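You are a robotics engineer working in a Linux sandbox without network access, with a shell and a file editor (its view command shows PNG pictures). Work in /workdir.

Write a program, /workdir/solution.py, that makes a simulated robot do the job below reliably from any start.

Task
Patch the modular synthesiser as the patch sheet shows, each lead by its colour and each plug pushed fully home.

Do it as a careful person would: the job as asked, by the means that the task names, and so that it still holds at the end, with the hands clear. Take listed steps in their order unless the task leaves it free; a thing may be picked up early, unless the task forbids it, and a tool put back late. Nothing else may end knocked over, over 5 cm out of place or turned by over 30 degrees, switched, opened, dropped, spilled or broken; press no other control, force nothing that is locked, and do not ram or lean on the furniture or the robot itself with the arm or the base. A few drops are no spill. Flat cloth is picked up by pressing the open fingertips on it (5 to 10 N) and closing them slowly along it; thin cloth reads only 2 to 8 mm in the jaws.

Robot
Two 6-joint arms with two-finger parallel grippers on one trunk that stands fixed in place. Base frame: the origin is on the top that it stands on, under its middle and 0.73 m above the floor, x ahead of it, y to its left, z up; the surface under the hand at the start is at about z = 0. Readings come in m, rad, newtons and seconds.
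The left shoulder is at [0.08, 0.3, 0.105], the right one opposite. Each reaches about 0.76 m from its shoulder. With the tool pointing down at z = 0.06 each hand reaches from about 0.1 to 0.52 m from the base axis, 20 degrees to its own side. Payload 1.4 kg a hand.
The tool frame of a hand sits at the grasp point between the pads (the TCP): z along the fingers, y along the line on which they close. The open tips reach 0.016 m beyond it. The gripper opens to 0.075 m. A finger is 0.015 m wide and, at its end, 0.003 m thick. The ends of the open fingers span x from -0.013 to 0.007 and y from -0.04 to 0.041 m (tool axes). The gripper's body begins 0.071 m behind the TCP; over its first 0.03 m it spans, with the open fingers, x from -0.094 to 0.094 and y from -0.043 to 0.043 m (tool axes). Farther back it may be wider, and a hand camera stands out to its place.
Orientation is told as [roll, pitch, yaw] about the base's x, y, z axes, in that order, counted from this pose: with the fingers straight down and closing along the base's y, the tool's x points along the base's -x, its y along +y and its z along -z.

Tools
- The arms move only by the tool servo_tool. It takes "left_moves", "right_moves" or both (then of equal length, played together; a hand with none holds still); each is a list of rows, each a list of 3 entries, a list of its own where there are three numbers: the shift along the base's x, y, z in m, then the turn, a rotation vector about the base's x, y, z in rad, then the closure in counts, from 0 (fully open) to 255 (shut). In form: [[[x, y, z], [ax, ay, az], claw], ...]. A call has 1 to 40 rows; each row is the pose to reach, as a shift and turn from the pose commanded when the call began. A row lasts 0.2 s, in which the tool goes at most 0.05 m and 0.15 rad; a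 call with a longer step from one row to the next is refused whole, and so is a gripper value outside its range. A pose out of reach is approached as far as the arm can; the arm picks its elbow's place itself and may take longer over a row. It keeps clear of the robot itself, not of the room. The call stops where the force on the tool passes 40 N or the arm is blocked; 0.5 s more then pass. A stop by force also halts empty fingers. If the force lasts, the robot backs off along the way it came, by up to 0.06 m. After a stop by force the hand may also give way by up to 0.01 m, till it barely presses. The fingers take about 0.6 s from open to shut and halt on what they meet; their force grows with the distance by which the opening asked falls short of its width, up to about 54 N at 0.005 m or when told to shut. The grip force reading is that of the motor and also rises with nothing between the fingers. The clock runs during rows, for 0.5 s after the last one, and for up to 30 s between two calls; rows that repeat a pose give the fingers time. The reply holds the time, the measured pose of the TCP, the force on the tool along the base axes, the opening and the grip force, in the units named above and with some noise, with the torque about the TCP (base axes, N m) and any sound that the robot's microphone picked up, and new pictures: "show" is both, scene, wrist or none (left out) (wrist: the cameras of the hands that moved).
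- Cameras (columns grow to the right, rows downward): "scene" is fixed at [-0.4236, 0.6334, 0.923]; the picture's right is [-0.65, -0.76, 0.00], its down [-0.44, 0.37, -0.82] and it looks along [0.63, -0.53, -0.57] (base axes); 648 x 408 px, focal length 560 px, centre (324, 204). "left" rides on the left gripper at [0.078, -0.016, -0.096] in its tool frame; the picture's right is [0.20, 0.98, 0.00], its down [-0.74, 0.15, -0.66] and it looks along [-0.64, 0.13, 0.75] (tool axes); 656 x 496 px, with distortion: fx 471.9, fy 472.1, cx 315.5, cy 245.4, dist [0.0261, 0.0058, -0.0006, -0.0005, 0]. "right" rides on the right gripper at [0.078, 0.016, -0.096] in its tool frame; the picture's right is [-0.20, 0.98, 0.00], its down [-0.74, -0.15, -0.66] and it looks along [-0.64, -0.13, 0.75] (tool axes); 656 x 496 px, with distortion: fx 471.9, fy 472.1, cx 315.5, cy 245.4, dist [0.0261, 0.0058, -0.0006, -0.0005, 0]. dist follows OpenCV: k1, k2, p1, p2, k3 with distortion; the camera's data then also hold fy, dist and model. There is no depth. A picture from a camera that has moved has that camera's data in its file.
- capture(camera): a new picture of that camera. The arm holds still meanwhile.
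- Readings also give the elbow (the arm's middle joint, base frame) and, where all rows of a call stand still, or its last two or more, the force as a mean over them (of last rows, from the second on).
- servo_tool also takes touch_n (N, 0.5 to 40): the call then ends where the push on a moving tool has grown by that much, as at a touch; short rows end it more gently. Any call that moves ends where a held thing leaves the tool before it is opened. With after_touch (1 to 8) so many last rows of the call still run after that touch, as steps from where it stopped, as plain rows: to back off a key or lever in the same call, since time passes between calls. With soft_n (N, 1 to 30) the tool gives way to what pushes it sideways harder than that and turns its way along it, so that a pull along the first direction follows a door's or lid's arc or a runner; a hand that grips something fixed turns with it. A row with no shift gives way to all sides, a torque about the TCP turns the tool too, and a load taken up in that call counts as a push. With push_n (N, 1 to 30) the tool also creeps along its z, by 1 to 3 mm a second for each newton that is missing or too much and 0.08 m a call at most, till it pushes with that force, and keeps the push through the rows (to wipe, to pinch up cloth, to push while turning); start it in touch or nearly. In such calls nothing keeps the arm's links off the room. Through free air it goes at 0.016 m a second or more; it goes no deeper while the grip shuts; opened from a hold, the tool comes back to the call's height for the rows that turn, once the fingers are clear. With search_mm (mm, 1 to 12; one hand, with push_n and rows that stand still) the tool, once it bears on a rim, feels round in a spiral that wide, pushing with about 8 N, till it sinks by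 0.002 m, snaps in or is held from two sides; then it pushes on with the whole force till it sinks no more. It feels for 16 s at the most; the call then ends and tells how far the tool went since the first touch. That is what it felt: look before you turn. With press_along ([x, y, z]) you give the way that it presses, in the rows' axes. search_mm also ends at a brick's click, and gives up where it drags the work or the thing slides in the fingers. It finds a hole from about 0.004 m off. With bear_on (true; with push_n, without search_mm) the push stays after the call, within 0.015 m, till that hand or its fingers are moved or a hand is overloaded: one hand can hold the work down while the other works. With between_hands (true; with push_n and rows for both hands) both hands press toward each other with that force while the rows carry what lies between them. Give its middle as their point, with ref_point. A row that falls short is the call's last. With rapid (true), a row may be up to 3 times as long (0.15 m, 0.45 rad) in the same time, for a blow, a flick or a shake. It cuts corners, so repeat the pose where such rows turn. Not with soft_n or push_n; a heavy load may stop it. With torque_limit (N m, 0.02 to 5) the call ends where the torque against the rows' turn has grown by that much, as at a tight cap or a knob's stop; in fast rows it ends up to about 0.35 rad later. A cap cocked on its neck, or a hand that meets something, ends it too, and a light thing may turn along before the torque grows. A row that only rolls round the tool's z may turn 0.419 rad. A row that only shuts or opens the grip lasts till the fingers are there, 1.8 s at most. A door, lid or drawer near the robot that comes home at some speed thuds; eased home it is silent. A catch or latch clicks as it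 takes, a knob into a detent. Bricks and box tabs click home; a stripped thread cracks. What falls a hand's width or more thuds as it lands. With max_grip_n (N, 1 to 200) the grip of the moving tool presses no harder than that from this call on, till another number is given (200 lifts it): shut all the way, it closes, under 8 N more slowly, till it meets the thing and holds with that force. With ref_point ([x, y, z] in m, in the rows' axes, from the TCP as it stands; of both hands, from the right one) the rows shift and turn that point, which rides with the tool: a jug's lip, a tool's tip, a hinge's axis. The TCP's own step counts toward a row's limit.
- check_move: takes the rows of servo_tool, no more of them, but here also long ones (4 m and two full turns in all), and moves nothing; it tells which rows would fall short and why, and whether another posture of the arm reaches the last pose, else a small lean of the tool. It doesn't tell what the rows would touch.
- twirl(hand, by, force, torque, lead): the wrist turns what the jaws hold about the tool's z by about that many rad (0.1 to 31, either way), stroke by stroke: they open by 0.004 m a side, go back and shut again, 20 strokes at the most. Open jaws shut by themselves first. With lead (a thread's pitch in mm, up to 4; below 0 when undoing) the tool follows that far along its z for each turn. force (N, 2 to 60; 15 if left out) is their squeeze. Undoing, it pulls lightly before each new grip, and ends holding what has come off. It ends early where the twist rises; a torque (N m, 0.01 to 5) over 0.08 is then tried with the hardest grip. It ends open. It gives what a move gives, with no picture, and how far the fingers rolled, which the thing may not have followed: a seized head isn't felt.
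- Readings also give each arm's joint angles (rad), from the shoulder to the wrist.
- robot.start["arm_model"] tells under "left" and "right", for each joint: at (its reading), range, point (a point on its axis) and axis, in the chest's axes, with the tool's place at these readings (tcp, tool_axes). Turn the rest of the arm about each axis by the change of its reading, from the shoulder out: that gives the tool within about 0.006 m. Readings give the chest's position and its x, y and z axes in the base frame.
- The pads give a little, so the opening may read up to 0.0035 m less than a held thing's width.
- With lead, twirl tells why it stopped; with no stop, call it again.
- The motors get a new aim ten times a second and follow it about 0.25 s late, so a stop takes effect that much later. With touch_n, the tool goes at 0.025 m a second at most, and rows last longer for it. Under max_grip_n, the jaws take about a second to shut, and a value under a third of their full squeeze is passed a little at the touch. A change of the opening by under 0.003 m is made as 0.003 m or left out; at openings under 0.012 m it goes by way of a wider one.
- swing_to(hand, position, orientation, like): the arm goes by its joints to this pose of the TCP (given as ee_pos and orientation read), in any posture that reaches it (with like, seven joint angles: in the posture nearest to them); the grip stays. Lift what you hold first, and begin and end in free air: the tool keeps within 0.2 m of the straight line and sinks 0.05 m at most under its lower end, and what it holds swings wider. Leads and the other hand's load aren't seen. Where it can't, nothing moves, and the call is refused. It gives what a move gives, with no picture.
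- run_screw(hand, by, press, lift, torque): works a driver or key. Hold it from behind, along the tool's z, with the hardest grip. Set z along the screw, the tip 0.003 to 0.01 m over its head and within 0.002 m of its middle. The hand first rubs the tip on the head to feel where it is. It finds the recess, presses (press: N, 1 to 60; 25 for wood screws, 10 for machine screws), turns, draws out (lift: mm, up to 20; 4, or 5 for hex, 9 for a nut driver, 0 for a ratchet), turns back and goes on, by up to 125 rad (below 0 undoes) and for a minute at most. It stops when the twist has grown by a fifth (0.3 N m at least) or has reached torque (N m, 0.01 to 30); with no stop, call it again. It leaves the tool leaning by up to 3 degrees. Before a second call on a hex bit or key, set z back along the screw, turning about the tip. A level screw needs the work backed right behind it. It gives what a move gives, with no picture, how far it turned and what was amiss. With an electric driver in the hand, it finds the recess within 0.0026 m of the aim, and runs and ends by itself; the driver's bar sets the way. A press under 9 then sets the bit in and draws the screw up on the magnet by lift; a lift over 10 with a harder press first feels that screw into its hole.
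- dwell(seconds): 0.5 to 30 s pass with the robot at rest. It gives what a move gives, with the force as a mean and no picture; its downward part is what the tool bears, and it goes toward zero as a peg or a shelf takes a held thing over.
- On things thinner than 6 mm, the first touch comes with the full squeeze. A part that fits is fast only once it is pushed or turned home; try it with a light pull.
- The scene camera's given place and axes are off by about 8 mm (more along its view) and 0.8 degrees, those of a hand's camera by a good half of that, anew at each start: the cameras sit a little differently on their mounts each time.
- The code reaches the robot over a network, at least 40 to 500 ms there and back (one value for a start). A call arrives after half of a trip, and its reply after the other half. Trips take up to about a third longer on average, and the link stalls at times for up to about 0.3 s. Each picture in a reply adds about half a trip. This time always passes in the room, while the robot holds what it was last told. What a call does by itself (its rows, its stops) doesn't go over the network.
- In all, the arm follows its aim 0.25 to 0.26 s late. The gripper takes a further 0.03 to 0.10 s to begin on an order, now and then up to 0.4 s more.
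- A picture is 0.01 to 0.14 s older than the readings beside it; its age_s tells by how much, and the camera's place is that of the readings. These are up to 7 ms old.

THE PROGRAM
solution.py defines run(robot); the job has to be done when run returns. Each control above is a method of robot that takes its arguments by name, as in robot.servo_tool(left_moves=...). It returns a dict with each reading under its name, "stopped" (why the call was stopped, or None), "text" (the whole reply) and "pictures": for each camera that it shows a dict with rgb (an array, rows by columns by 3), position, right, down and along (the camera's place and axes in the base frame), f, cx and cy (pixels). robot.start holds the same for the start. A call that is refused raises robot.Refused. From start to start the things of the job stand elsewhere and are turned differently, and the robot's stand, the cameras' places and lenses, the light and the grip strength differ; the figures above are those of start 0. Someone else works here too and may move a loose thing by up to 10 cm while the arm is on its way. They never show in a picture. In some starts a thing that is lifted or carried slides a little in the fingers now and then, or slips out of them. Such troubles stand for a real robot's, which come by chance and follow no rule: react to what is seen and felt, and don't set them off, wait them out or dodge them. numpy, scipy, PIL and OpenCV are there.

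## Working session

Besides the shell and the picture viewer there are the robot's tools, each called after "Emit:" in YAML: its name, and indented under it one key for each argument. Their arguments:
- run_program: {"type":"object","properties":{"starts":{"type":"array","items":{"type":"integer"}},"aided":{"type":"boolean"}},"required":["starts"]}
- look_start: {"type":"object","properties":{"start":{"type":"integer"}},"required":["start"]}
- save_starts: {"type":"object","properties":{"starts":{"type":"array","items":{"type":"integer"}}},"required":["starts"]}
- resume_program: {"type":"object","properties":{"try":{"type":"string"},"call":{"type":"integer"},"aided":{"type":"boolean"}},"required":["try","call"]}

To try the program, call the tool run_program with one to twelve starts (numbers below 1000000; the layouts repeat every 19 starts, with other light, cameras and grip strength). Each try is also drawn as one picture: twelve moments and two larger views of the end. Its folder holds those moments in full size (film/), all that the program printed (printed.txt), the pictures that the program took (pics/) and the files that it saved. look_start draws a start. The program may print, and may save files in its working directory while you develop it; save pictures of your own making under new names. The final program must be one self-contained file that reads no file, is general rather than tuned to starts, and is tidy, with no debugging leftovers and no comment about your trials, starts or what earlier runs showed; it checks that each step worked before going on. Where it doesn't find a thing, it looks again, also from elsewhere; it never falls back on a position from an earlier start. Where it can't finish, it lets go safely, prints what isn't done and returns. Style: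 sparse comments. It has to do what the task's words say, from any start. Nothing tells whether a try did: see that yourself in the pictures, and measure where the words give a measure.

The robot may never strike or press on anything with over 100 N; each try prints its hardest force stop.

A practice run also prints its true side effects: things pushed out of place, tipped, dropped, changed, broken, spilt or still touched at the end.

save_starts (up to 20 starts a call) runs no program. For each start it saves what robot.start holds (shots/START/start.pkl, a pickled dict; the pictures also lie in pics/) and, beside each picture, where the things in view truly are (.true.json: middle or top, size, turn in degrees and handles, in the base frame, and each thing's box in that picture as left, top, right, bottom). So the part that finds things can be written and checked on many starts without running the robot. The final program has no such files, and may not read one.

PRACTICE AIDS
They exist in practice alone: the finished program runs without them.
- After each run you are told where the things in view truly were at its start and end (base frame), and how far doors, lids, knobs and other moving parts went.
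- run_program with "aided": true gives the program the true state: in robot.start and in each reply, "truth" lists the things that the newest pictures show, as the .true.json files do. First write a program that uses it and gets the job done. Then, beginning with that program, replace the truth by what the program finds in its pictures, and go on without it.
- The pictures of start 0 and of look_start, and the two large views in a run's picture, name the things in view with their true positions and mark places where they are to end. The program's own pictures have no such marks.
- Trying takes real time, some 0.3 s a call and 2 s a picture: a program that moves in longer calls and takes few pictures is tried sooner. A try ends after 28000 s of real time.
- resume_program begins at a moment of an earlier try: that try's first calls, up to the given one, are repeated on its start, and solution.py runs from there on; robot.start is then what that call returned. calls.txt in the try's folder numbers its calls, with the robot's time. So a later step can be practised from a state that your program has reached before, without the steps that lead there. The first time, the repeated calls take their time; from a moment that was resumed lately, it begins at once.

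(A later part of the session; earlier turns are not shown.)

```bash
cd /workdir; cat src/a_geom.py src/c_arm.py
```

```text
"""Patch a modular synthesiser as its patch sheet shows."""
from itertools import product

import cv2
import numpy as np
from scipy.optimize import least_squares
from scipy.spatial.transform import Rotation

rad = np.radians
norm = np.linalg.norm
UP = np.array([0.0, 0.0, 1.0])
TOOL_DOWN = np.diag([-1.0, 1.0, -1.0])
JOINTS = [0, 1, 3, 4, 5, 6]
MAX_OPENING, PICK_OPENING = 0.075, 0.028
STIFFNESS = np.array([80.0, 80.0, 80.0, 10.0, 10.0, 10.0])
FRICTION = rad([0.2, 0.5, 0.5, 0.25, 0.4, 0.2])
USUAL_OFFSETS, OFFSET_SPREAD = rad([0, 1.4, -0.6, 2.3, 0, 0]), rad([1.3, 0.8, 0.8, 1.5, 2, 2])

# In the tool's frame: a fingertip, where a plug is pinched, and a finger's sections (z, thickness, least x).
TIP = np.array([0.005, 0.0015, 0.016])
PINCH = np.array([-0.003, 0.0, 0.012])
FINGER = np.array([[0.016, 0.002, -0.005], [-0.015, 0.0075, -0.022], [-0.036, 0.016, -0.045], [-0.056, 0.024, -0.088]])

# The panel's frame: x toward the knobs, y to the left, origin in the middle of its face.
COLUMN, ROW, PANEL_Z = 0.052, 0.037, 0.052
SOCKETS = [(c, r) for c in range(6) for r in range(3) if (c, r) not in ((0, 2), (2, 2))]
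JACKS = np.array([[0.024 - r * ROW, (2.5 - c) * COLUMN, 0.0] for c, r in SOCKETS])
HALF_DEPTH, HALF_WIDTH = 0.084, 0.169
SHEET_SCALE, SHEET_LEAN = 1.067, rad(30)

# A plug, measured from the middle of its body toward its pin: body, tail and cable, as (place, radius) of their rims.
BODY_R, PIN_END = 0.0058, 0.0268
PLUG = np.array([[(0.0128, BODY_R), (-0.0146, BODY_R)], [(-0.012, 0.0045), (-0.023, 0.0028)], [(-0.021, 0.002), (-0.045, 0.002)]])

# Slants (degrees) at which a plug may be taken, with their costs, and where its middle lies once it is swung in.
SLANTS = {22: 0.3, 32: 0.0, 46: 0.3, 60: 0.4, 68: 0.7, 76: 1.2, 84: 2.0, 92: 5.0, 105: 9.0, 120: 9.5,
          -60: 9.5, -75: 9.0, -90: 8.5, -105: 9.0, -120: 9.5}
WIPED = np.array([-0.004, 0.0, 0.018])

# Poses over the panel from which each hand is calibrated: x, y toward its side, z, azimuth, lean and claw.
SURVEY = ((-0.09, 0.07, 0.11, -20, 12, 255), (-0.02, 0.05, 0.07, 40, 25, 0), (-0.03, 0.07, 0.06, -10, 10, 0),
          (-0.03, -0.04, 0.06, -40, 25, 0), (-0.03, 0.1, 0.09, -80, 5, 0))

# Hue from, hue to (degrees) and least saturation.
COLOURS = {"red": (-15, 10, 0.45), "orange": (13, 28.5, 0.63), "yellow": (42, 60, 0.58),
           "green": (90, 160, 0.28), "blue": (200, 235, 0.38), "purple": (245, 300, 0.28)}


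def unit(v):
    return np.asarray(v, float) / max(norm(v), 1e-12)


def rot(v):
    return cv2.Rodrigues(np.asarray(v, float))[0]


def rotvec(R):
    return Rotation.from_matrix(R).as_rotvec()


def yawed(angle):
    return rot([0.0, 0.0, angle])


def heading(v):
    return np.arctan2(v[1], v[0])


def level(v):
    return np.array([v[0], v[1], 0.0])


def direction(azimuth, rise=0.0):
    return np.array([np.cos(azimuth) * np.cos(rise), np.sin(azimuth) * np.cos(rise), np.sin(rise)])


def wrapped(angle):
    return (angle + np.pi) % (2 * np.pi) - np.pi


def angle_between(a, b):
    return np.arccos(np.clip(unit(a) @ unit(b), -1, 1))


def turn_onto(a, b):
    return rot(unit(np.cross(a, b)) * angle_between(a, b))


def facing(azimuth, lean=0.0):
    """Tool axes with the camera looking toward the azimuth and the fingers leaning that way."""
    return yawed(azimuth) @ rot([0.0, -lean, 0.0]) @ TOOL_DOWN


def holding(axis, slant, roll=0.0):
    """Tool axes that hold a plug with this axis from above, its pin slanting toward the camera by that much."""
    down = rot(axis * roll) @ unit(axis * axis[2] - UP) * np.sign(slant)
    x, z = axis * np.sin(slant) - down * np.cos(slant), axis * np.cos(slant) + down * np.sin(slant)
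    return np.c_[x, np.cross(z, x), z]


def planned_hold(slant):
    """Where a plug is to sit in the fingers (see in_hand): the flatter it is taken, the nearer to its pin."""
    ahead = np.clip(0.006 * (abs(slant) - rad(60)), -0.004, 0.003)
    return np.r_[PINCH - ahead * np.array([np.sin(slant), 0, np.cos(slant)]), slant, 0]


def claw_for(opening):
    return int(round(255 * (1 - opening / MAX_OPENING)))


class Chain:
    """An arm's kinematics."""

    def __init__(self, model, chest):
        self.home = np.array(model["at"])[JOINTS]
        self.low, self.high = np.array(model["range"])[JOINTS].T
        self.high[3] -= rad(4)
        self.points = np.array(model["point"])[JOINTS] + chest
        self.axes = np.array([unit(a) for a in np.array(model["axis"])[JOINTS]])
        self.tcp = np.array(model["tcp"]) + chest
        self.tool = Rotation.from_matrix(np.array(model["tool_axes"]).T).as_matrix()

    def forward(self, q):
        """The tool's place and axes, and each joint's point and axis."""
        R, t = np.eye(3), np.zeros(3)
        points, axes = np.empty((6, 3)), np.empty((6, 3))
        for i, (point, axis) in enumerate(zip(self.points, self.axes)):
            points[i], axes[i] = R @ point + t, R @ axis
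            R = R @ rot(axis * (q[i] - self.home[i]))
            t = points[i] - R @ point
        return R @ self.tcp + t, R @ self.tool, points, axes

    def inverse(self, p, R, q=None, shift=0.0, margin=0.0, weight=0.2):
        """Joint angles nearest to the pose, and by how much they miss it."""
        q = (self.home if q is None else q).copy()
        miss = np.inf
        for _ in range(60):
            at, axes_at, points, axes = self.forward(q)
            error = np.r_[p - at, weight * rotvec(R @ axes_at.T)]
            before, miss = miss, norm(error)
            if miss < 2e-5 or abs(before - miss) < 2e-3 * miss:
                break
            J = np.vstack([np.cross(axes, at - points).T, weight * axes.T])
            step = np.linalg.solve(J.T @ J + 1e-4 * np.eye(6), J.T @ error)
            q = np.clip(q + step * min(1, 0.5 / abs(step).max()), self.low + shift + margin, self.high + shift - margin)
        return q, miss


class Arm:
    """One arm. Poses are true ones: the readings corrected by the joint offsets found at the start."""

    def __init__(self, robot, name, readings):
        self.robot, self.name, self.readings = robot, name, readings
        self.side = 1 if name == "left" else -1
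        self.chain = Chain(readings["arm_model"][name], np.array(readings["chest position"]))
        self.base = level(self.chain.points[0])
        self.offsets = USUAL_OFFSETS
        self.drag = np.zeros(6)
        self.gains = np.ones(3)
        self.claw = 0
        self.sounds = ""
        picture = readings["pictures"][name]
        p, R = self.aim = self.read_pose()
        axes = np.c_[picture["right"], picture["down"], picture["along"]]
        self.eye, self.eye_axes = R.T @ (picture["position"] - p), Rotation.from_matrix(R.T @ axes).as_matrix()

    def read(self, what):
        return np.array(self.readings[f"{self.name}_{what}"])

    def read_pose(self):
        return self.read("ee_pos"), Rotation.from_euler("xyz", self.read("orientation")).as_matrix() @ TOOL_DOWN

    def read_joints(self):
        q = self.read("joint angles")[JOINTS]
        at, axes_at, points, axes = self.chain.forward(q)
        p, R = self.read_pose()
        J = np.vstack([np.cross(axes, at - points).T, 0.2 * axes.T])
        return q + np.linalg.solve(J.T @ J + 1e-3 * np.eye(6), J.T @ np.r_[p - at, 0.2 * rotvec(R @ axes_at.T)])

    def joints(self):
        return self.read_joints() + self.offsets

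    def aimed_joints(self):
        return self.chain.inverse(*self.aim, self.read_joints())[0] + self.offsets

    def pose(self, q=None):
        return self.chain.forward(self.joints() if q is None else q)[:2]

    def place_of(self, point):
        p, R = self.pose()
        return p + R @ point

    def nearest(self, p, R, near=None, margin=0.02, weight=0.2):
        return self.chain.inverse(np.asarray(p, float), R, near, self.offsets, margin, weight)

    def seed(self, p, R):
        outward = heading(p - self.base)
        q = self.chain.home.copy()
        q[[0, 5]] = np.sign(self.chain.axes[[0, 5], 2]) * [outward, wrapped(heading(R[:, 1]) - np.pi / 2 - outward)]
        return q

    def solve(self, p, R, margin=0.04):
        near = self.seed(p, R)
        if abs(near[5]) > 2.7:
            return None
        q, miss = self.nearest(p, R, near, margin)
        return q if miss < 5e-4 else None

    def note(self, reply):
        self.readings.update(reply)
        self.sounds += str(reply.get("heard") or "")
        return reply

    def send(self, path, claw=None, **options):
        """Aim at these joint angles, one row each or more where the step is long. False if the arm was stopped."""
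        self.claw = self.claw if claw is None else int(claw)
        aims = [self.aim]
        for q in path:
            (p0, R0), (p, R) = aims[-1], self.pose(np.clip(q - self.offsets, self.chain.low, self.chain.high))
            turn = rotvec(R @ R0.T)
            count = int(max(norm(p - p0) / 0.048, norm(turn) / 0.145)) + 1
            aims += [(p0 + (p - p0) * k / count, rot(turn * k / count) @ R0) for k in range(1, count + 1)]
        for first in range(1, len(aims), 40):
            p0, R0 = self.aim
            rows = aims[first:first + 40]
            moves = [[(p - p0).tolist(), rotvec(R @ R0.T).tolist(), self.claw] for p, R in rows]
            if self.note(self.robot.servo_tool(**{f"{self.name}_moves": moves}, **options))["stopped"]:
                self.aim = self.read_pose()
                return False
            self.aim = rows[-1]
        return True

    def trim(self):
        """At rest in free air: draw the remembered aim, which drifts, toward where the arm is."""
        (aim, aimed), (p, R) = self.aim, self.read_pose()
        self.drag = np.zeros(6)
        self.aim = aim + np.clip(0.25 * (p - aim), -0.001, 0.001), rot(np.clip(0.25 * rotvec(R @ aimed.T), -0.004, 0.004)) @ aimed

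    def between(self, q0, q1, step=0.035):
        poses = [self.pose(q0 + (q1 - q0) * k / 4) for k in range(5)]
        steps = [max(norm(a[0] - b[0]) / step, norm(rotvec(a[1] @ b[1].T)) / 0.13) for a, b in zip(poses, poses[1:])]
        count = int(4 * max(steps)) + 1
        return [q0 + (q1 - q0) * k / count for k in range(1, count + 1)]

    def through(self, stations, step=0.035):
        stations = [self.aimed_joints(), *stations]
        return [q for a, b in zip(stations, stations[1:]) for q in self.between(a, b, step)]

    def shifted(self, q, shift, weight=0.2):
        p, R = self.pose(q)
        return self.nearest(p + shift, R, q, 0.01, weight)[0]

    def nudge(self, shift, step=0.008):
        return self.send(self.through([self.shifted(self.aimed_joints(), shift)], step))

    def bring(self, point, target, R, step=0.012):
        return self.send(self.through([self.nearest(target - R @ point, R, self.aimed_joints(), 0.01, 0.05)[0]], step))

    def creep(self, shift):
        """A small move, each joint being aimed beyond its goal by as much as friction will hold it back."""
        q = self.joints()
        goal = self.shifted(q, shift)
        lead = self.drag + FRICTION * np.clip((goal - q) / rad(0.1), -1, 1)
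        self.send([q + lead, *self.between(q + lead, goal + lead, 0.004)])
        return goal - self.joints()

    def adjust(self, shift):
        """Creep through free air, and learn from what is left over."""
        self.drag = np.clip(self.drag + 0.6 * self.creep(shift), -3 * FRICTION, 3 * FRICTION)

    def pushing(self, q, force, point):
        """The aim that makes the soft joints, standing at q, bear with this force on a point of the tool."""
        p, R, points, axes = self.chain.forward(q)
        return q + np.cross(axes, p + R @ point - points) @ force / STIFFNESS

    def grip(self, claw, force=200, sink=0.0):
        q = self.aimed_joints()
        return self.send([self.shifted(q, -sink * UP) if sink else q] * 3, claw, max_grip_n=force)

    def finger_sections(self, opening):
        return np.array([[[[x, way * (opening / 2 + y), z] for x, y in ((0.0065, 0), (0.0065, thick), (rear, 0.8 * thick), (rear, 0))]
                          for z, thick, rear in FINGER] for way in (1, -1)])

    def view(self, picture):
        p, R = self.pose()
        sections = self.finger_sections(self.read("opening"))
        solids = [finger[k:k + 2].reshape(-1, 3) for finger in sections for k in range(len(FINGER) - 1)]
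        solids.append(np.array([[x, y, z] for x in (0.008, -0.094) for y in (-0.05, 0.05) for z in (-0.056, -0.09)]))
        return View(picture, p + R @ self.eye, R @ self.eye_axes, self.gains, [solid @ R.T + p for solid in solids])

    def look(self):
        return self.view(self.note(self.robot.capture(camera=self.name))["pictures"][self.name])

    def spheres(self, q, opening):
        """Middles and radii of spheres that cover the hand and the arm, with some room to spare."""
        p, R, points, axes = self.chain.forward(q)
        sections = self.finger_sections(opening)
        shares = np.linspace(0, 1, 5)[:, None, None, None, None]
        fingers = (sections[:, :-1] * (1 - shares) + sections[:, 1:] * shares).reshape(-1, 3)
        plate = [[x, y, -0.075] for x in (0.004, -0.044, -0.09) for y in (-0.04, 0.04)]
        hand = np.vstack([fingers, plate, [self.eye, [0.03, 0, -0.11], [-0.044, 0, -0.115], [-0.044, 0, -0.165]]])
        links = [points[4] + 0.02 * axes[4], *np.linspace(points[3], points[2], 5), *np.linspace(points[2], self.base, 5)]
        radii = np.r_[0.001 + 0.09 * (0.016 - fingers[:, 2]), [0.012] * 6, 0.022, 0.015, 0.04, 0.04, [0.048] * 11]
        return np.vstack([hand @ R.T + p, links]), radii

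    def find_eye(self, views):
        """Correct the camera's place on the hand by where it sees the open fingertips."""
        view = views[0]
        dark = (np.mean([v.dark() for v in views], axis=0) > 0.6).astype(np.uint8)
        tips = np.array([TIP * [1, way, 1] + [0, way * self.read("opening") / 2, 0] for way in (1, -1)])
        seen = [find_fingertip(dark, uv) for uv in view.lens((tips - self.eye) @ self.eye_axes)]
        if any(uv is None for uv in seen):
            return False

        def residuals(x):
            uv = view.lens((tips - self.eye - x[:3]) @ self.eye_axes @ rot(x[3:]))
            return np.r_[(uv - seen).ravel() / 0.3, x[:3] / 0.01, x[3:] / 0.005]

        x = least_squares(residuals, np.zeros(6)).x
        self.eye, self.eye_axes = self.eye + x[:3], self.eye_axes @ rot(x[3:])
        return True

    def holds_plug(self):
        return 0.0095 < self.read("opening") < 0.0128

    def held_plug(self, view, colour, guess):
        """How a plug of that colour sits in the fingers (see in_hand), or None."""
        p, R = self.pose()
        front = (EDGES[:, 0] > 0) & (EDGES[:, 2] > 0)
        image = np.dstack([np.sqrt(view.smooth), cv2.blur(view.mask(colour, 0.04).astype(np.float32), (3, 3))])
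        spread = np.diag([0.0025, 0.0005, 0.005, 0.14, 0.018])
        spread[:3, :3] = spread[:3, :3] @ rot([0, -guess[3], 0])
        random = np.random.default_rng(0)
        trials = 1.3 * random.normal(size=(2500, 5))
        for width in 0.5 * 0.72 ** np.arange(11):
            centre, axis = in_hand(guess + trials @ spread)
            steps = edge_strengths(view, image, p + centre @ R.T, axis @ R.T)
            strengths = 1 - 1.5 / (1.5 + norm(steps[..., :3], axis=2))
            scores = strengths @ EDGES[:, 5] + 0.5 * steps[:, front, 3].sum(1) - 0.15 * (trials ** 2).sum(1)
            order = np.argsort(-scores)
            best = trials[order[:25]]
            trials = np.vstack([best, np.repeat(best, 24, axis=0) + width * random.normal(size=(600, 5)) * random.random((600, 5))
                                + 0.7 * (random.choice(best, 600) - random.choice(best, 600)) * (width < 0.3)])
        hold = guess + best[0] @ spread
        centre, axis = in_hand(hold)
        coloured = sample(image[..., 3], view.pixels(p + (centre + np.outer([0, 0.004, 0.008, 0.02, 0.023], axis)) @ R.T))
        D('hold',mm(hold[:3]),deg(hold[3:]),round(scores[order[0]],1),coloured.round(1),self.read('opening'),true_slant(self,colour)) #DBG
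        fits = scores[order[0]] > 25 and coloured[:3].max() > 0.5 and coloured[3:].min() < 0.5
        return hold if fits and self.holds_plug() else None
```

```bash
cd /workdir; cat src/d_scene.py; cat dev/dbg.py; cat dev/mk.sh
```

```text
class Panel:
    """The synthesiser's place, and a map of the print on its face by which a hand's camera finds its own place."""

    CELL = 0.0005

    def __init__(self):
        self.p, self.R = np.array([0.28, 0.0, PANEL_Z]), np.eye(3)
        x, y = np.mgrid[-0.082:0.05:self.CELL, -0.154:0.154:self.CELL]
        self.cells = np.dstack([x, y, 0 * x])
        self.forget()

    def forget(self):
        self.sightings = []
        self.print = np.ones(self.cells.shape[:2], np.float32)
        self.sharpness = np.zeros_like(self.print)

    def at(self, x, y, z=0.0):
        return self.p + self.R @ [x, y, z]

    def local(self, points):
        return (points - self.p) @ self.R

    def jack(self, index):
        return self.at(*JACKS[index])

    def place(self, p, R):
        self.p, self.R = level(p) + PANEL_Z * UP, yawed(heading(R[:, 0]))

    def sight(self, arm, view):
        """Look for the jacks in a view, and note them if there is no doubt which is which."""
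        uv = panel_rings(view)
        matches = grid_matches(view, uv, PANEL_Z * UP, np.eye(3))
        best = [match for match in matches if len(match[0]) == len(matches[0][0])]
        if not best:
            return False
        jacks, seen, p, R = min(best, key=lambda match: norm(match[2] - self.p))
        if not self.sightings:
            self.place(p, R)
        expected = any(sighting[0] is arm for sighting in self.sightings) and norm(p - self.p) < 0.02
        if not (len(jacks) >= 12 and len(best) == 1 or len(jacks) >= 6 and expected):
            return False
        self.sightings.append((arm, arm.read_joints(), view.lens, JACKS[jacks], uv[seen]))
        flat, _, sharpness = self.flatten(view, p, R)
        better = sharpness > self.sharpness
        self.print[better], self.sharpness[better] = flat[better], sharpness[better]
        return True

    def white_balance(self, view):
        points = self.cells[::8, ::8].reshape(-1, 3) @ self.R.T + self.p
        white = np.median(sample(view.smooth, view.pixels(points[view.sees(points)])), axis=0)
        return np.clip(white.mean() / white, 0.8, 1.25)

    def calibrate(self, arms):
        """Find the arms' joint offsets together with the panel's place. Tells whether all sightings fit."""
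        def residuals(x):
            errors = []
            for arm, q, lens, jacks, uv in self.sightings:
                p, R = arm.pose(q + (x[:6] if arm is arms[0] else x[6:12]))
                points = jacks @ yawed(x[14]).T + [x[12], x[13], PANEL_Z]
                errors.append((lens(((points - p) @ R - arm.eye) @ arm.eye_axes) - uv).ravel() / 4)
            return np.r_[np.concatenate(errors), (x[:12] - np.tile(USUAL_OFFSETS, 2)) / np.tile(OFFSET_SPREAD, 2)]

        x = least_squares(residuals, np.r_[arms[0].offsets, arms[1].offsets, self.p[:2], heading(self.R[:, 0])], loss="soft_l1").x
        arms[0].offsets, arms[1].offsets = x[:6], x[6:12]
        self.place(x[12:14], yawed(x[14]))
        D('calib',4*abs(residuals(x)[:-12]).max(),4*abs(residuals(x)[:-12]).mean()) #DBG
        return abs(residuals(x)).max() < 8

    def flatten(self, view, p, R, cells=None):
        """The face as seen from above: its brightness, each cell's pixel, and pixels per mm (0 where it is hidden)."""
        points = (self.cells if cells is None else cells) @ R.T + p
        uv = np.clip(view.pixels(points), -99, 9999).astype(np.float32)
        coloured = (view.hsv[..., 1] > 0.3) & (view.smooth.max(2) - view.smooth.min(2) > 22)
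        free = 1 - cv2.dilate(view.hand | coloured.astype(np.uint8), disc(5))
        seen = (cv2.remap(free, uv, None, cv2.INTER_NEAREST) > 0) & (view.depth(points) > 0.03)
        grey = cv2.remap(view.grey, uv, None, cv2.INTER_LINEAR, borderMode=cv2.BORDER_REPLICATE)
        ground = cv2.blur(cv2.dilate(grey * seen, np.ones((31, 31), np.uint8)), (15, 15))
        flat = np.where(seen, np.minimum(grey / np.maximum(0.9 * ground, 1), 1), 1).astype(np.float32)
        return flat, uv, seen * 0.001 * view.f * abs((view.p - p) @ R[:, 2]) / ((points - view.p) ** 2).sum(2)

    def search(self, view):
        """The rough place and axes, far round the last ones, at which the print fits this view best."""
        def ink(flat, seen):
            coarse, seen = (cv2.resize(image.astype(np.float32), None, fx=0.25, fy=0.25, interpolation=cv2.INTER_AREA) for image in (flat, seen))
            return np.clip(cv2.GaussianBlur(coarse, (0, 0), 0.8) - cv2.GaussianBlur(coarse, (0, 0), 4), -0.25, 0.25) * seen

        reach = 0.14
        x, y = np.mgrid[-0.082 - reach:0.05 + reach:self.CELL, -0.154 - reach:0.154 + reach:self.CELL]
        flat, _, sharpness = self.flatten(view, self.p, self.R, np.dstack([x, y, 0 * x]))
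        seen, printed = ink(flat, sharpness > 0.4), ink(self.print, self.sharpness > 0)
        middle = (0.154 + reach) / (4 * self.CELL), (0.082 + reach) / (4 * self.CELL)
        fits = []
        for turn in np.arange(-36, 37, 1.5):
            turned = cv2.warpAffine(seen, cv2.getRotationMatrix2D(middle, -turn, 1), seen.shape[::-1])
            _, peak, _, (column, row) = cv2.minMaxLoc(cv2.matchTemplate(turned, printed, cv2.TM_CCORR))
            fits.append((peak, turn, 4 * self.CELL * row - reach, 4 * self.CELL * column - reach))
        _, turn, x, y = max(fits)
        self.dbg=sorted(fits)[::-1] #DBG
        R = self.R @ yawed(rad(turn))
        return self.p + R @ [x, y, 0], R

    def track(self, view, origin, axes):
        """The panel's place and axes as this view has them, from a close guess; or None."""
        corners = cv2.goodFeaturesToTrack(self.print, 400, 0.03, 9, blockSize=9).reshape(-1, 2).astype(int)

        def pose_of(x):
            turn = rot(x[3:])
            return view.p + turn @ (origin - view.p) + x[:3], turn @ axes

        x, half = np.zeros(6), 14
        for reach, scale in ((30, 3.0), (8, 1.0), (3, 0.5)):
            flat, uv, sharpness = self.flatten(view, *pose_of(x))
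            pad = half + reach
            flat = np.pad(flat, pad, constant_values=1)
            printed = np.pad(np.where(sharpness > 0, self.print, np.float32(1)) if reach < 10 else self.print, half, constant_values=1)
            usable = cv2.blur((sharpness > 0.45).astype(np.float32), (2 * half, 2 * half)) > 0.8
            points, pixels = [], []
            for column, row in corners[usable[corners[:, 1], corners[:, 0]]]:
                score = cv2.matchTemplate(flat[row:row + 2 * pad + 1, column:column + 2 * pad + 1],
                                          printed[row:row + 2 * half + 1, column:column + 2 * half + 1], cv2.TM_CCOEFF_NORMED)
                _, peak, _, (j, i) = cv2.minMaxLoc(score)
                if 0.65 < peak < 1 and 0 < min(i, j) and max(i, j) < 2 * reach:
                    fine = [(c - a) / (2 * (2 * b - a - c) + 1e-9) for a, b, c in (score[i, j - 1:j + 2], score[i - 1:i + 2, j])]
                    points.append(self.cells[row, column])
                    pixels.append(sample(uv, np.array([column + j - reach, row + i - reach]) + fine))
            if len(points) < 6:
                return None

            def errors(y):
                p, R = pose_of(y)
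                return view.pixels(np.array(points) @ R.T + p) - pixels

            for width in (6 * scale, scale):
                x = least_squares(lambda y: np.r_[errors(y).ravel() / width, y[:3] / 0.006, y[3:] / 0.02], x,
                                  loss="cauchy", x_scale=[1, 1, 1, 8, 8, 8]).x
            good = norm(errors(x), axis=1) < 3 * scale
        return pose_of(x) if good.sum() >= max(6, 0.4 * usable[corners[:, 1], corners[:, 0]].sum()) else None

    def displacement(self, p, R):
        return norm((JACKS @ (R - self.R).T + p - self.p)[:, :2], axis=1).max()

    def confirm(self, view):
        """The place and axes that this view gives the panel, if it is where it was."""
        found = self.track(view, self.p, self.R)
        return found if found and self.displacement(*found) < 0.01 else None


def box_distance(points, middle, half):
    beyond = abs(points - middle) - half
    return norm(np.maximum(beyond, 0), axis=-1) + np.minimum(beyond.max(-1), 0)


class Room:
    """What the arms have to keep clear of, and ways through it."""

    def __init__(self, arms):
        self.arms = arms
        self.panel = Panel()
        self.sheet = None
        self.board = self.panel.p, self.panel.R
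        self.wall = 0.0
        self.seated = {}

    def sheet_pose(self):
        """The place and axes of the drawing on the patch sheet."""
        if self.sheet is None:
            return self.panel.at(0.22, 0, 0.1), self.panel.R @ rot([0, SHEET_LEAN - np.pi / 2, 0])
        return self.sheet

    def distance(self, points):
        local = self.panel.local(points)
        p, R = self.sheet_pose()
        page = (points - p) @ R
        behind = (points - p) @ unit(level(R[:, 0]))
        posts = [((0.063, (2.5 - column) * COLUMN, 0), (0.009, 0.009, 0.016)) for column in range(6)]
        posts += [(JACKS[jack], (0.006, 0.006, 0.04)) for jack in self.seated]
        middles, halves = np.array(posts + [((0, 0, -0.03), (HALF_DEPTH, HALF_WIDTH, 0.03))]).swapaxes(0, 1)
        return np.min([points[:, 2], box_distance(local[:, None], middles, halves).min(1),
                       box_distance((points - self.board[0]) @ self.board[1], -PANEL_Z * UP, [HALF_DEPTH + 0.02, HALF_WIDTH + 0.02, 0.008]),
                       np.max([page[:, 2], abs(page[:, 1]) - 0.21, points[:, 2] - 0.265, behind - 0.11], axis=0) - 0.008,
                       max(self.wall, 0.13) - behind,
                       np.hypot(np.maximum(points[:, 0] + 0.15 * points[:, 2], 0), points[:, 1]) - 0.05,
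                       np.maximum(0.465 - abs(points[:, 1] - (p[1] + self.board[0][1]) / 2), 0.25 - points[:, 0])], axis=0)

    def clearance(self, arm, q, opening=0.012, lift=0.0):
        middles, radii = arm.spheres(q, opening)
        middles += lift * UP
        other = self.arms[arm is self.arms[0]]
        others, sizes = (part[-21:] for part in other.spheres(other.read("joint angles")[JOINTS] + other.offsets, 0))
        apart = norm(middles[-21:, None] - others, axis=2) - radii[-21:, None] - sizes
        return min((self.distance(middles[:-2]) - radii[:-2]).min(), apart.min() - 0.01)

    def raised(self, arm, q, height):
        return arm.shifted(q, max(height - arm.pose(q)[0][2], 0) * UP, weight=0.02)

    def travel(self, arm, goal, height=0.0, claw=None, step=0.035):
        """Go to these joint angles by a clear way, crossing over at that height or higher."""
        start, best = arm.aimed_joints(), None
        opening = max(arm.read("opening"), 0 if claw is None else MAX_OPENING * (1 - claw / 255))
        needed = min(0.008, self.clearance(arm, start, opening), self.clearance(arm, goal, opening)) - 0.001
        for top, inward in ((0, 0), (0.1, 0), (0.16, 0), (0.16, 0.06), (0.22, 0), (0.2, 0.12), (0.3, 0), (0.3, 0.15)):
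            stations = [self.raised(arm, q, max(top, height)) for q in (start, goal)]
            middle = self.raised(arm, np.mean(stations, axis=0), max(top, height))
            if inward:
                middle = arm.shifted(middle, inward * unit(level(arm.base - arm.pose(middle)[0])), weight=0.02)
            path = arm.through([q for q in (stations[0], middle, stations[1]) if min(norm(q - start), norm(q - goal)) > 0.02] + [goal], step)
            room = min(self.clearance(arm, q, opening) for q in path)
            if best is None or room > best[0]:
                best = room, path
            if room >= needed:
                break
        if best[0] < needed - 0.012 or not arm.send(best[1], claw):
            D('TRAVEL FAILED',best[0],needed) #DBG
            return False
        arm.trim()
        return True

    def viewpoint(self, arm, target, distance, azimuth, slope, opening=0.0):
        """Joint angles from which the camera sees the target, if it can toward that azimuth and that far from straight down."""
        options = [((turn / 50) ** 2 + ((lean + 25 - np.degrees(slope)) / 22) ** 2 + 6 * np.log(zoom) ** 2, turn, lean, zoom)
                   for turn in range(-135, 136, 15) for lean in range(-10, 71, 10) for zoom in (0.8, 1, 1.25, 1.55)]
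        for _, turn, lean, zoom in sorted(options):
            R = facing(azimuth + rad(turn), rad(lean))
            eye = target - zoom * distance * (R @ unit(arm.eye_axes @ [0, -0.28, 1]))
            p = eye - R @ arm.eye
            over_panel = box_distance(self.panel.local(p)[:2], 0, np.array([HALF_DEPTH, HALF_WIDTH])) < 0.05
            if p[2] < (0.06 if not over_panel else 0.17 if self.seated else 0.11) or norm(level(p - arm.base)) < 0.13:
                continue
            if self.distance(np.linspace(eye, target, 12)[:-2]).min() < 0:
                continue
            q = arm.solve(p, R)
            if q is not None and self.clearance(arm, q, opening) > 0.015:
                return q
        return None

    def look_at(self, arm, target, distance, azimuth, slope=rad(30), claw=255):
        q = self.viewpoint(arm, target, distance, azimuth, slope, MAX_OPENING * (1 - claw / 255))
        if q is None or not self.travel(arm, q, self.crossing_height(arm, q), claw):
            return None
        return arm.look()

    def crossing_height(self, arm, goal):
        """How high the tool has to stay on its way there, for the leads on the panel."""
        way = self.panel.local(np.linspace(arm.pose()[0], arm.pose(goal)[0], 8))
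        near = box_distance(way[:, :2], 0, np.array([HALF_DEPTH, HALF_WIDTH])).min() < 0.04
        return 0.0 if norm(way[0] - way[-1]) < 0.03 else 0.06 if not near else 0.18 if self.seated else 0.11

    def park(self, arm):
        y = arm.side * max(0.33, arm.side * self.panel.p[1] + 0.38)
        q = arm.nearest([0.24, y, 0.16], facing(0, rad(10)))[0]
        return self.travel(arm, q, self.crossing_height(arm, q))


import pickle, sys, glob, time, traceback
np.set_printoptions(precision=4,suppress=True,linewidth=200)
LOG=[];MOV=[];NOTES=[];G=dict(calls=0,pics=0,job=None,t=0)
class Counting:
    def __init__(s,r): s.r=r; s.start=r.start; s.Refused=r.Refused
    def __getattr__(s,n):
        f=getattr(s.r,n)
        def g(*a,**k):
            r=f(*a,**k);G['calls']+=1;G['pics']+=len(r.get('pictures') or {});G['t']=r.get('t',G['t'])
            odd=[l for l in r['text'].split('\n') if l and not l.startswith(('left_','right_','chest','head ','t:','left j','right j','stops so'))]
            if n!='capture' and (odd or r['stopped']): D('said',r['stopped'] or '',[o[:150] for o in odd if not r['stopped'] or r['stopped'] not in o])
            return r
        return g
def fmt(x):
    if isinstance(x,(float,np.floating)): return f'{x:.4g}'
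    return str(x)
def D(*a): NOTES.append(f"[{len(LOG)} c{G['calls']} t{G['t']:.0f}] "+' '.join(fmt(x) for x in a))
def mm(v): return np.round(np.asarray(v)*1000,1)
def deg(v): return np.round(np.degrees(v),1)
_look=Arm.look
def look(self,tag=None):
    v=_look(self);f=sys._getframe(1)
    while f.f_code.co_name in('look_at',): f=f.f_back
    rd={k:x for k,x in self.readings.items() if k not in('pictures','text')}
    pic=self.readings['pictures'][self.name]
    rd['pictures']={self.name:{k:x for k,x in pic.items() if k!='rgb'}}
    LOG.append(dict(tag=tag or f.f_code.co_name,cam=self.name,vp=v.p,vR=v.R,gains=self.gains,pose=self.pose(),k=G['pics']-1,call=G['calls'],**rd))
    return v
Arm.look=look
def scene(robot,tag=''):
    r=robot.capture(camera='scene'); LOG.append(dict(tag=tag,cam='scene',k=G['pics']-1,call=G['calls'],**r))
_send=Arm.send
def send(self,path,claw=None,**o):
    q0=self.joints();a0=self.aimed_joints();r=_send(self,path,claw,**o)
    MOV.append(dict(arm=self.name,q0=q0,a0=a0,a=self.aimed_joints(),rows=len(path),opt=o,n=len(LOG),call=G['calls'],q=self.joints(),F=self.read('contact_force'),ok=r,by=sys._getframe(1).f_code.co_name,by2=sys._getframe(2).f_code.co_name));return r
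Arm.send=send
def state(a,tag=''):
    p,R=a.pose(); D(tag,f"p={mm(p)} z={R[:,2].round(2)} F={a.read('contact_force')} open={a.read('opening')} gf={a.read('gripper_force')}")
def truth(a,c,both=False):
    for t in a.readings.get('truth') or []:
        if t['name']==c+' patch plug' and (both or norm(np.array(t['centre'])-a.pose()[0])<0.05): D('      true',t['centre'],t['yaw'],t['tilt'],t['foot_top_z'])
def true_slant(a,c):
    p,R=a.pose();T=[t for t in a.readings.get('truth') or [] if t['name']==c+' patch plug' and norm(t['centre']-p)<0.05]
    if not T: return ''
    t=min(T,key=lambda t:norm(t['centre']-p));al=np.arange(0,120.,0.5);tilt=np.degrees(np.arccos(-(R[2,0]*np.sin(rad(al))+R[2,2]*np.cos(rad(al)))));k=tilt.argmin()
    return f"true {al[k+abs(tilt[k:]-t['tilt']).argmin()]}"
def checkpoint(tag=''):
    j=G['job'];rb=j.arms[0].robot;rd=j.arms[0].readings;pics=rd['pictures']
    for a in j.arms:a.robot=None
    rd['pictures']={};si=j.panel.sightings;j.panel.sightings=[];ce=j.panel.cells;j.panel.cells=None
    pickle.dump(j,open(f"ck{G['calls']}.pkl",'wb'));D('CHECKPOINT',G['calls'],tag)
    for a in j.arms:a.robot=rb
    rd['pictures']=pics;j.panel.sightings=si;j.panel.cells=ce
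def restore(robot,run,call):
    class U(pickle.Unpickler):
        def find_class(s,m,n): return globals()[n] if n in('Job','Arm','Chain','Panel','Room') else super().find_class(m,n)
    j=U(open(glob.glob(f'/workdir/runs/{run}*/ck{call}.pkl')[0],'rb')).load()
    j.arms[0].readings.update(robot.start);j.panel.cells=Panel().cells
    for a in j.arms:a.robot=robot
    G['job']=j;G['calls']=call;return j
G.update(fails=0,maxfails=7,t0=time.time())
def failed(f):
    G['fails']+=f;D('FAIL' if f else 'OK','real',time.time()-G['t0'],'cpu',time.process_time())
    if G['fails']>=G['maxfails']: raise StopIteration
def dump():
    for l in LOG: l['total']=G['pics']
    pickle.dump(LOG,open('log.pkl','wb'));pickle.dump(MOV,open('mov.pkl','wb'));open('notes.txt','w').write('\n'.join(NOTES)+'\n')
import types
_m=sys.modules['sol']=types.ModuleType('sol')
for _c in(Job,Arm,Chain,Panel,Room): _c.__module__='sol';setattr(_m,_c.__name__,_c)
_init=Job.__init__
def init(self,robot): G['job']=self;_init(self,robot)
Job.__init__=init
main=run
def run(robot):
    try: main(Counting(robot))
    except StopIteration: print("gave up",G["job"].room.seated)
    except Exception: D(traceback.format_exc());print(traceback.format_exc()[-900:])
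    finally: dump()
cd /workdir; cat src/*.py dev/dbg.py "$@" > solution.py
```

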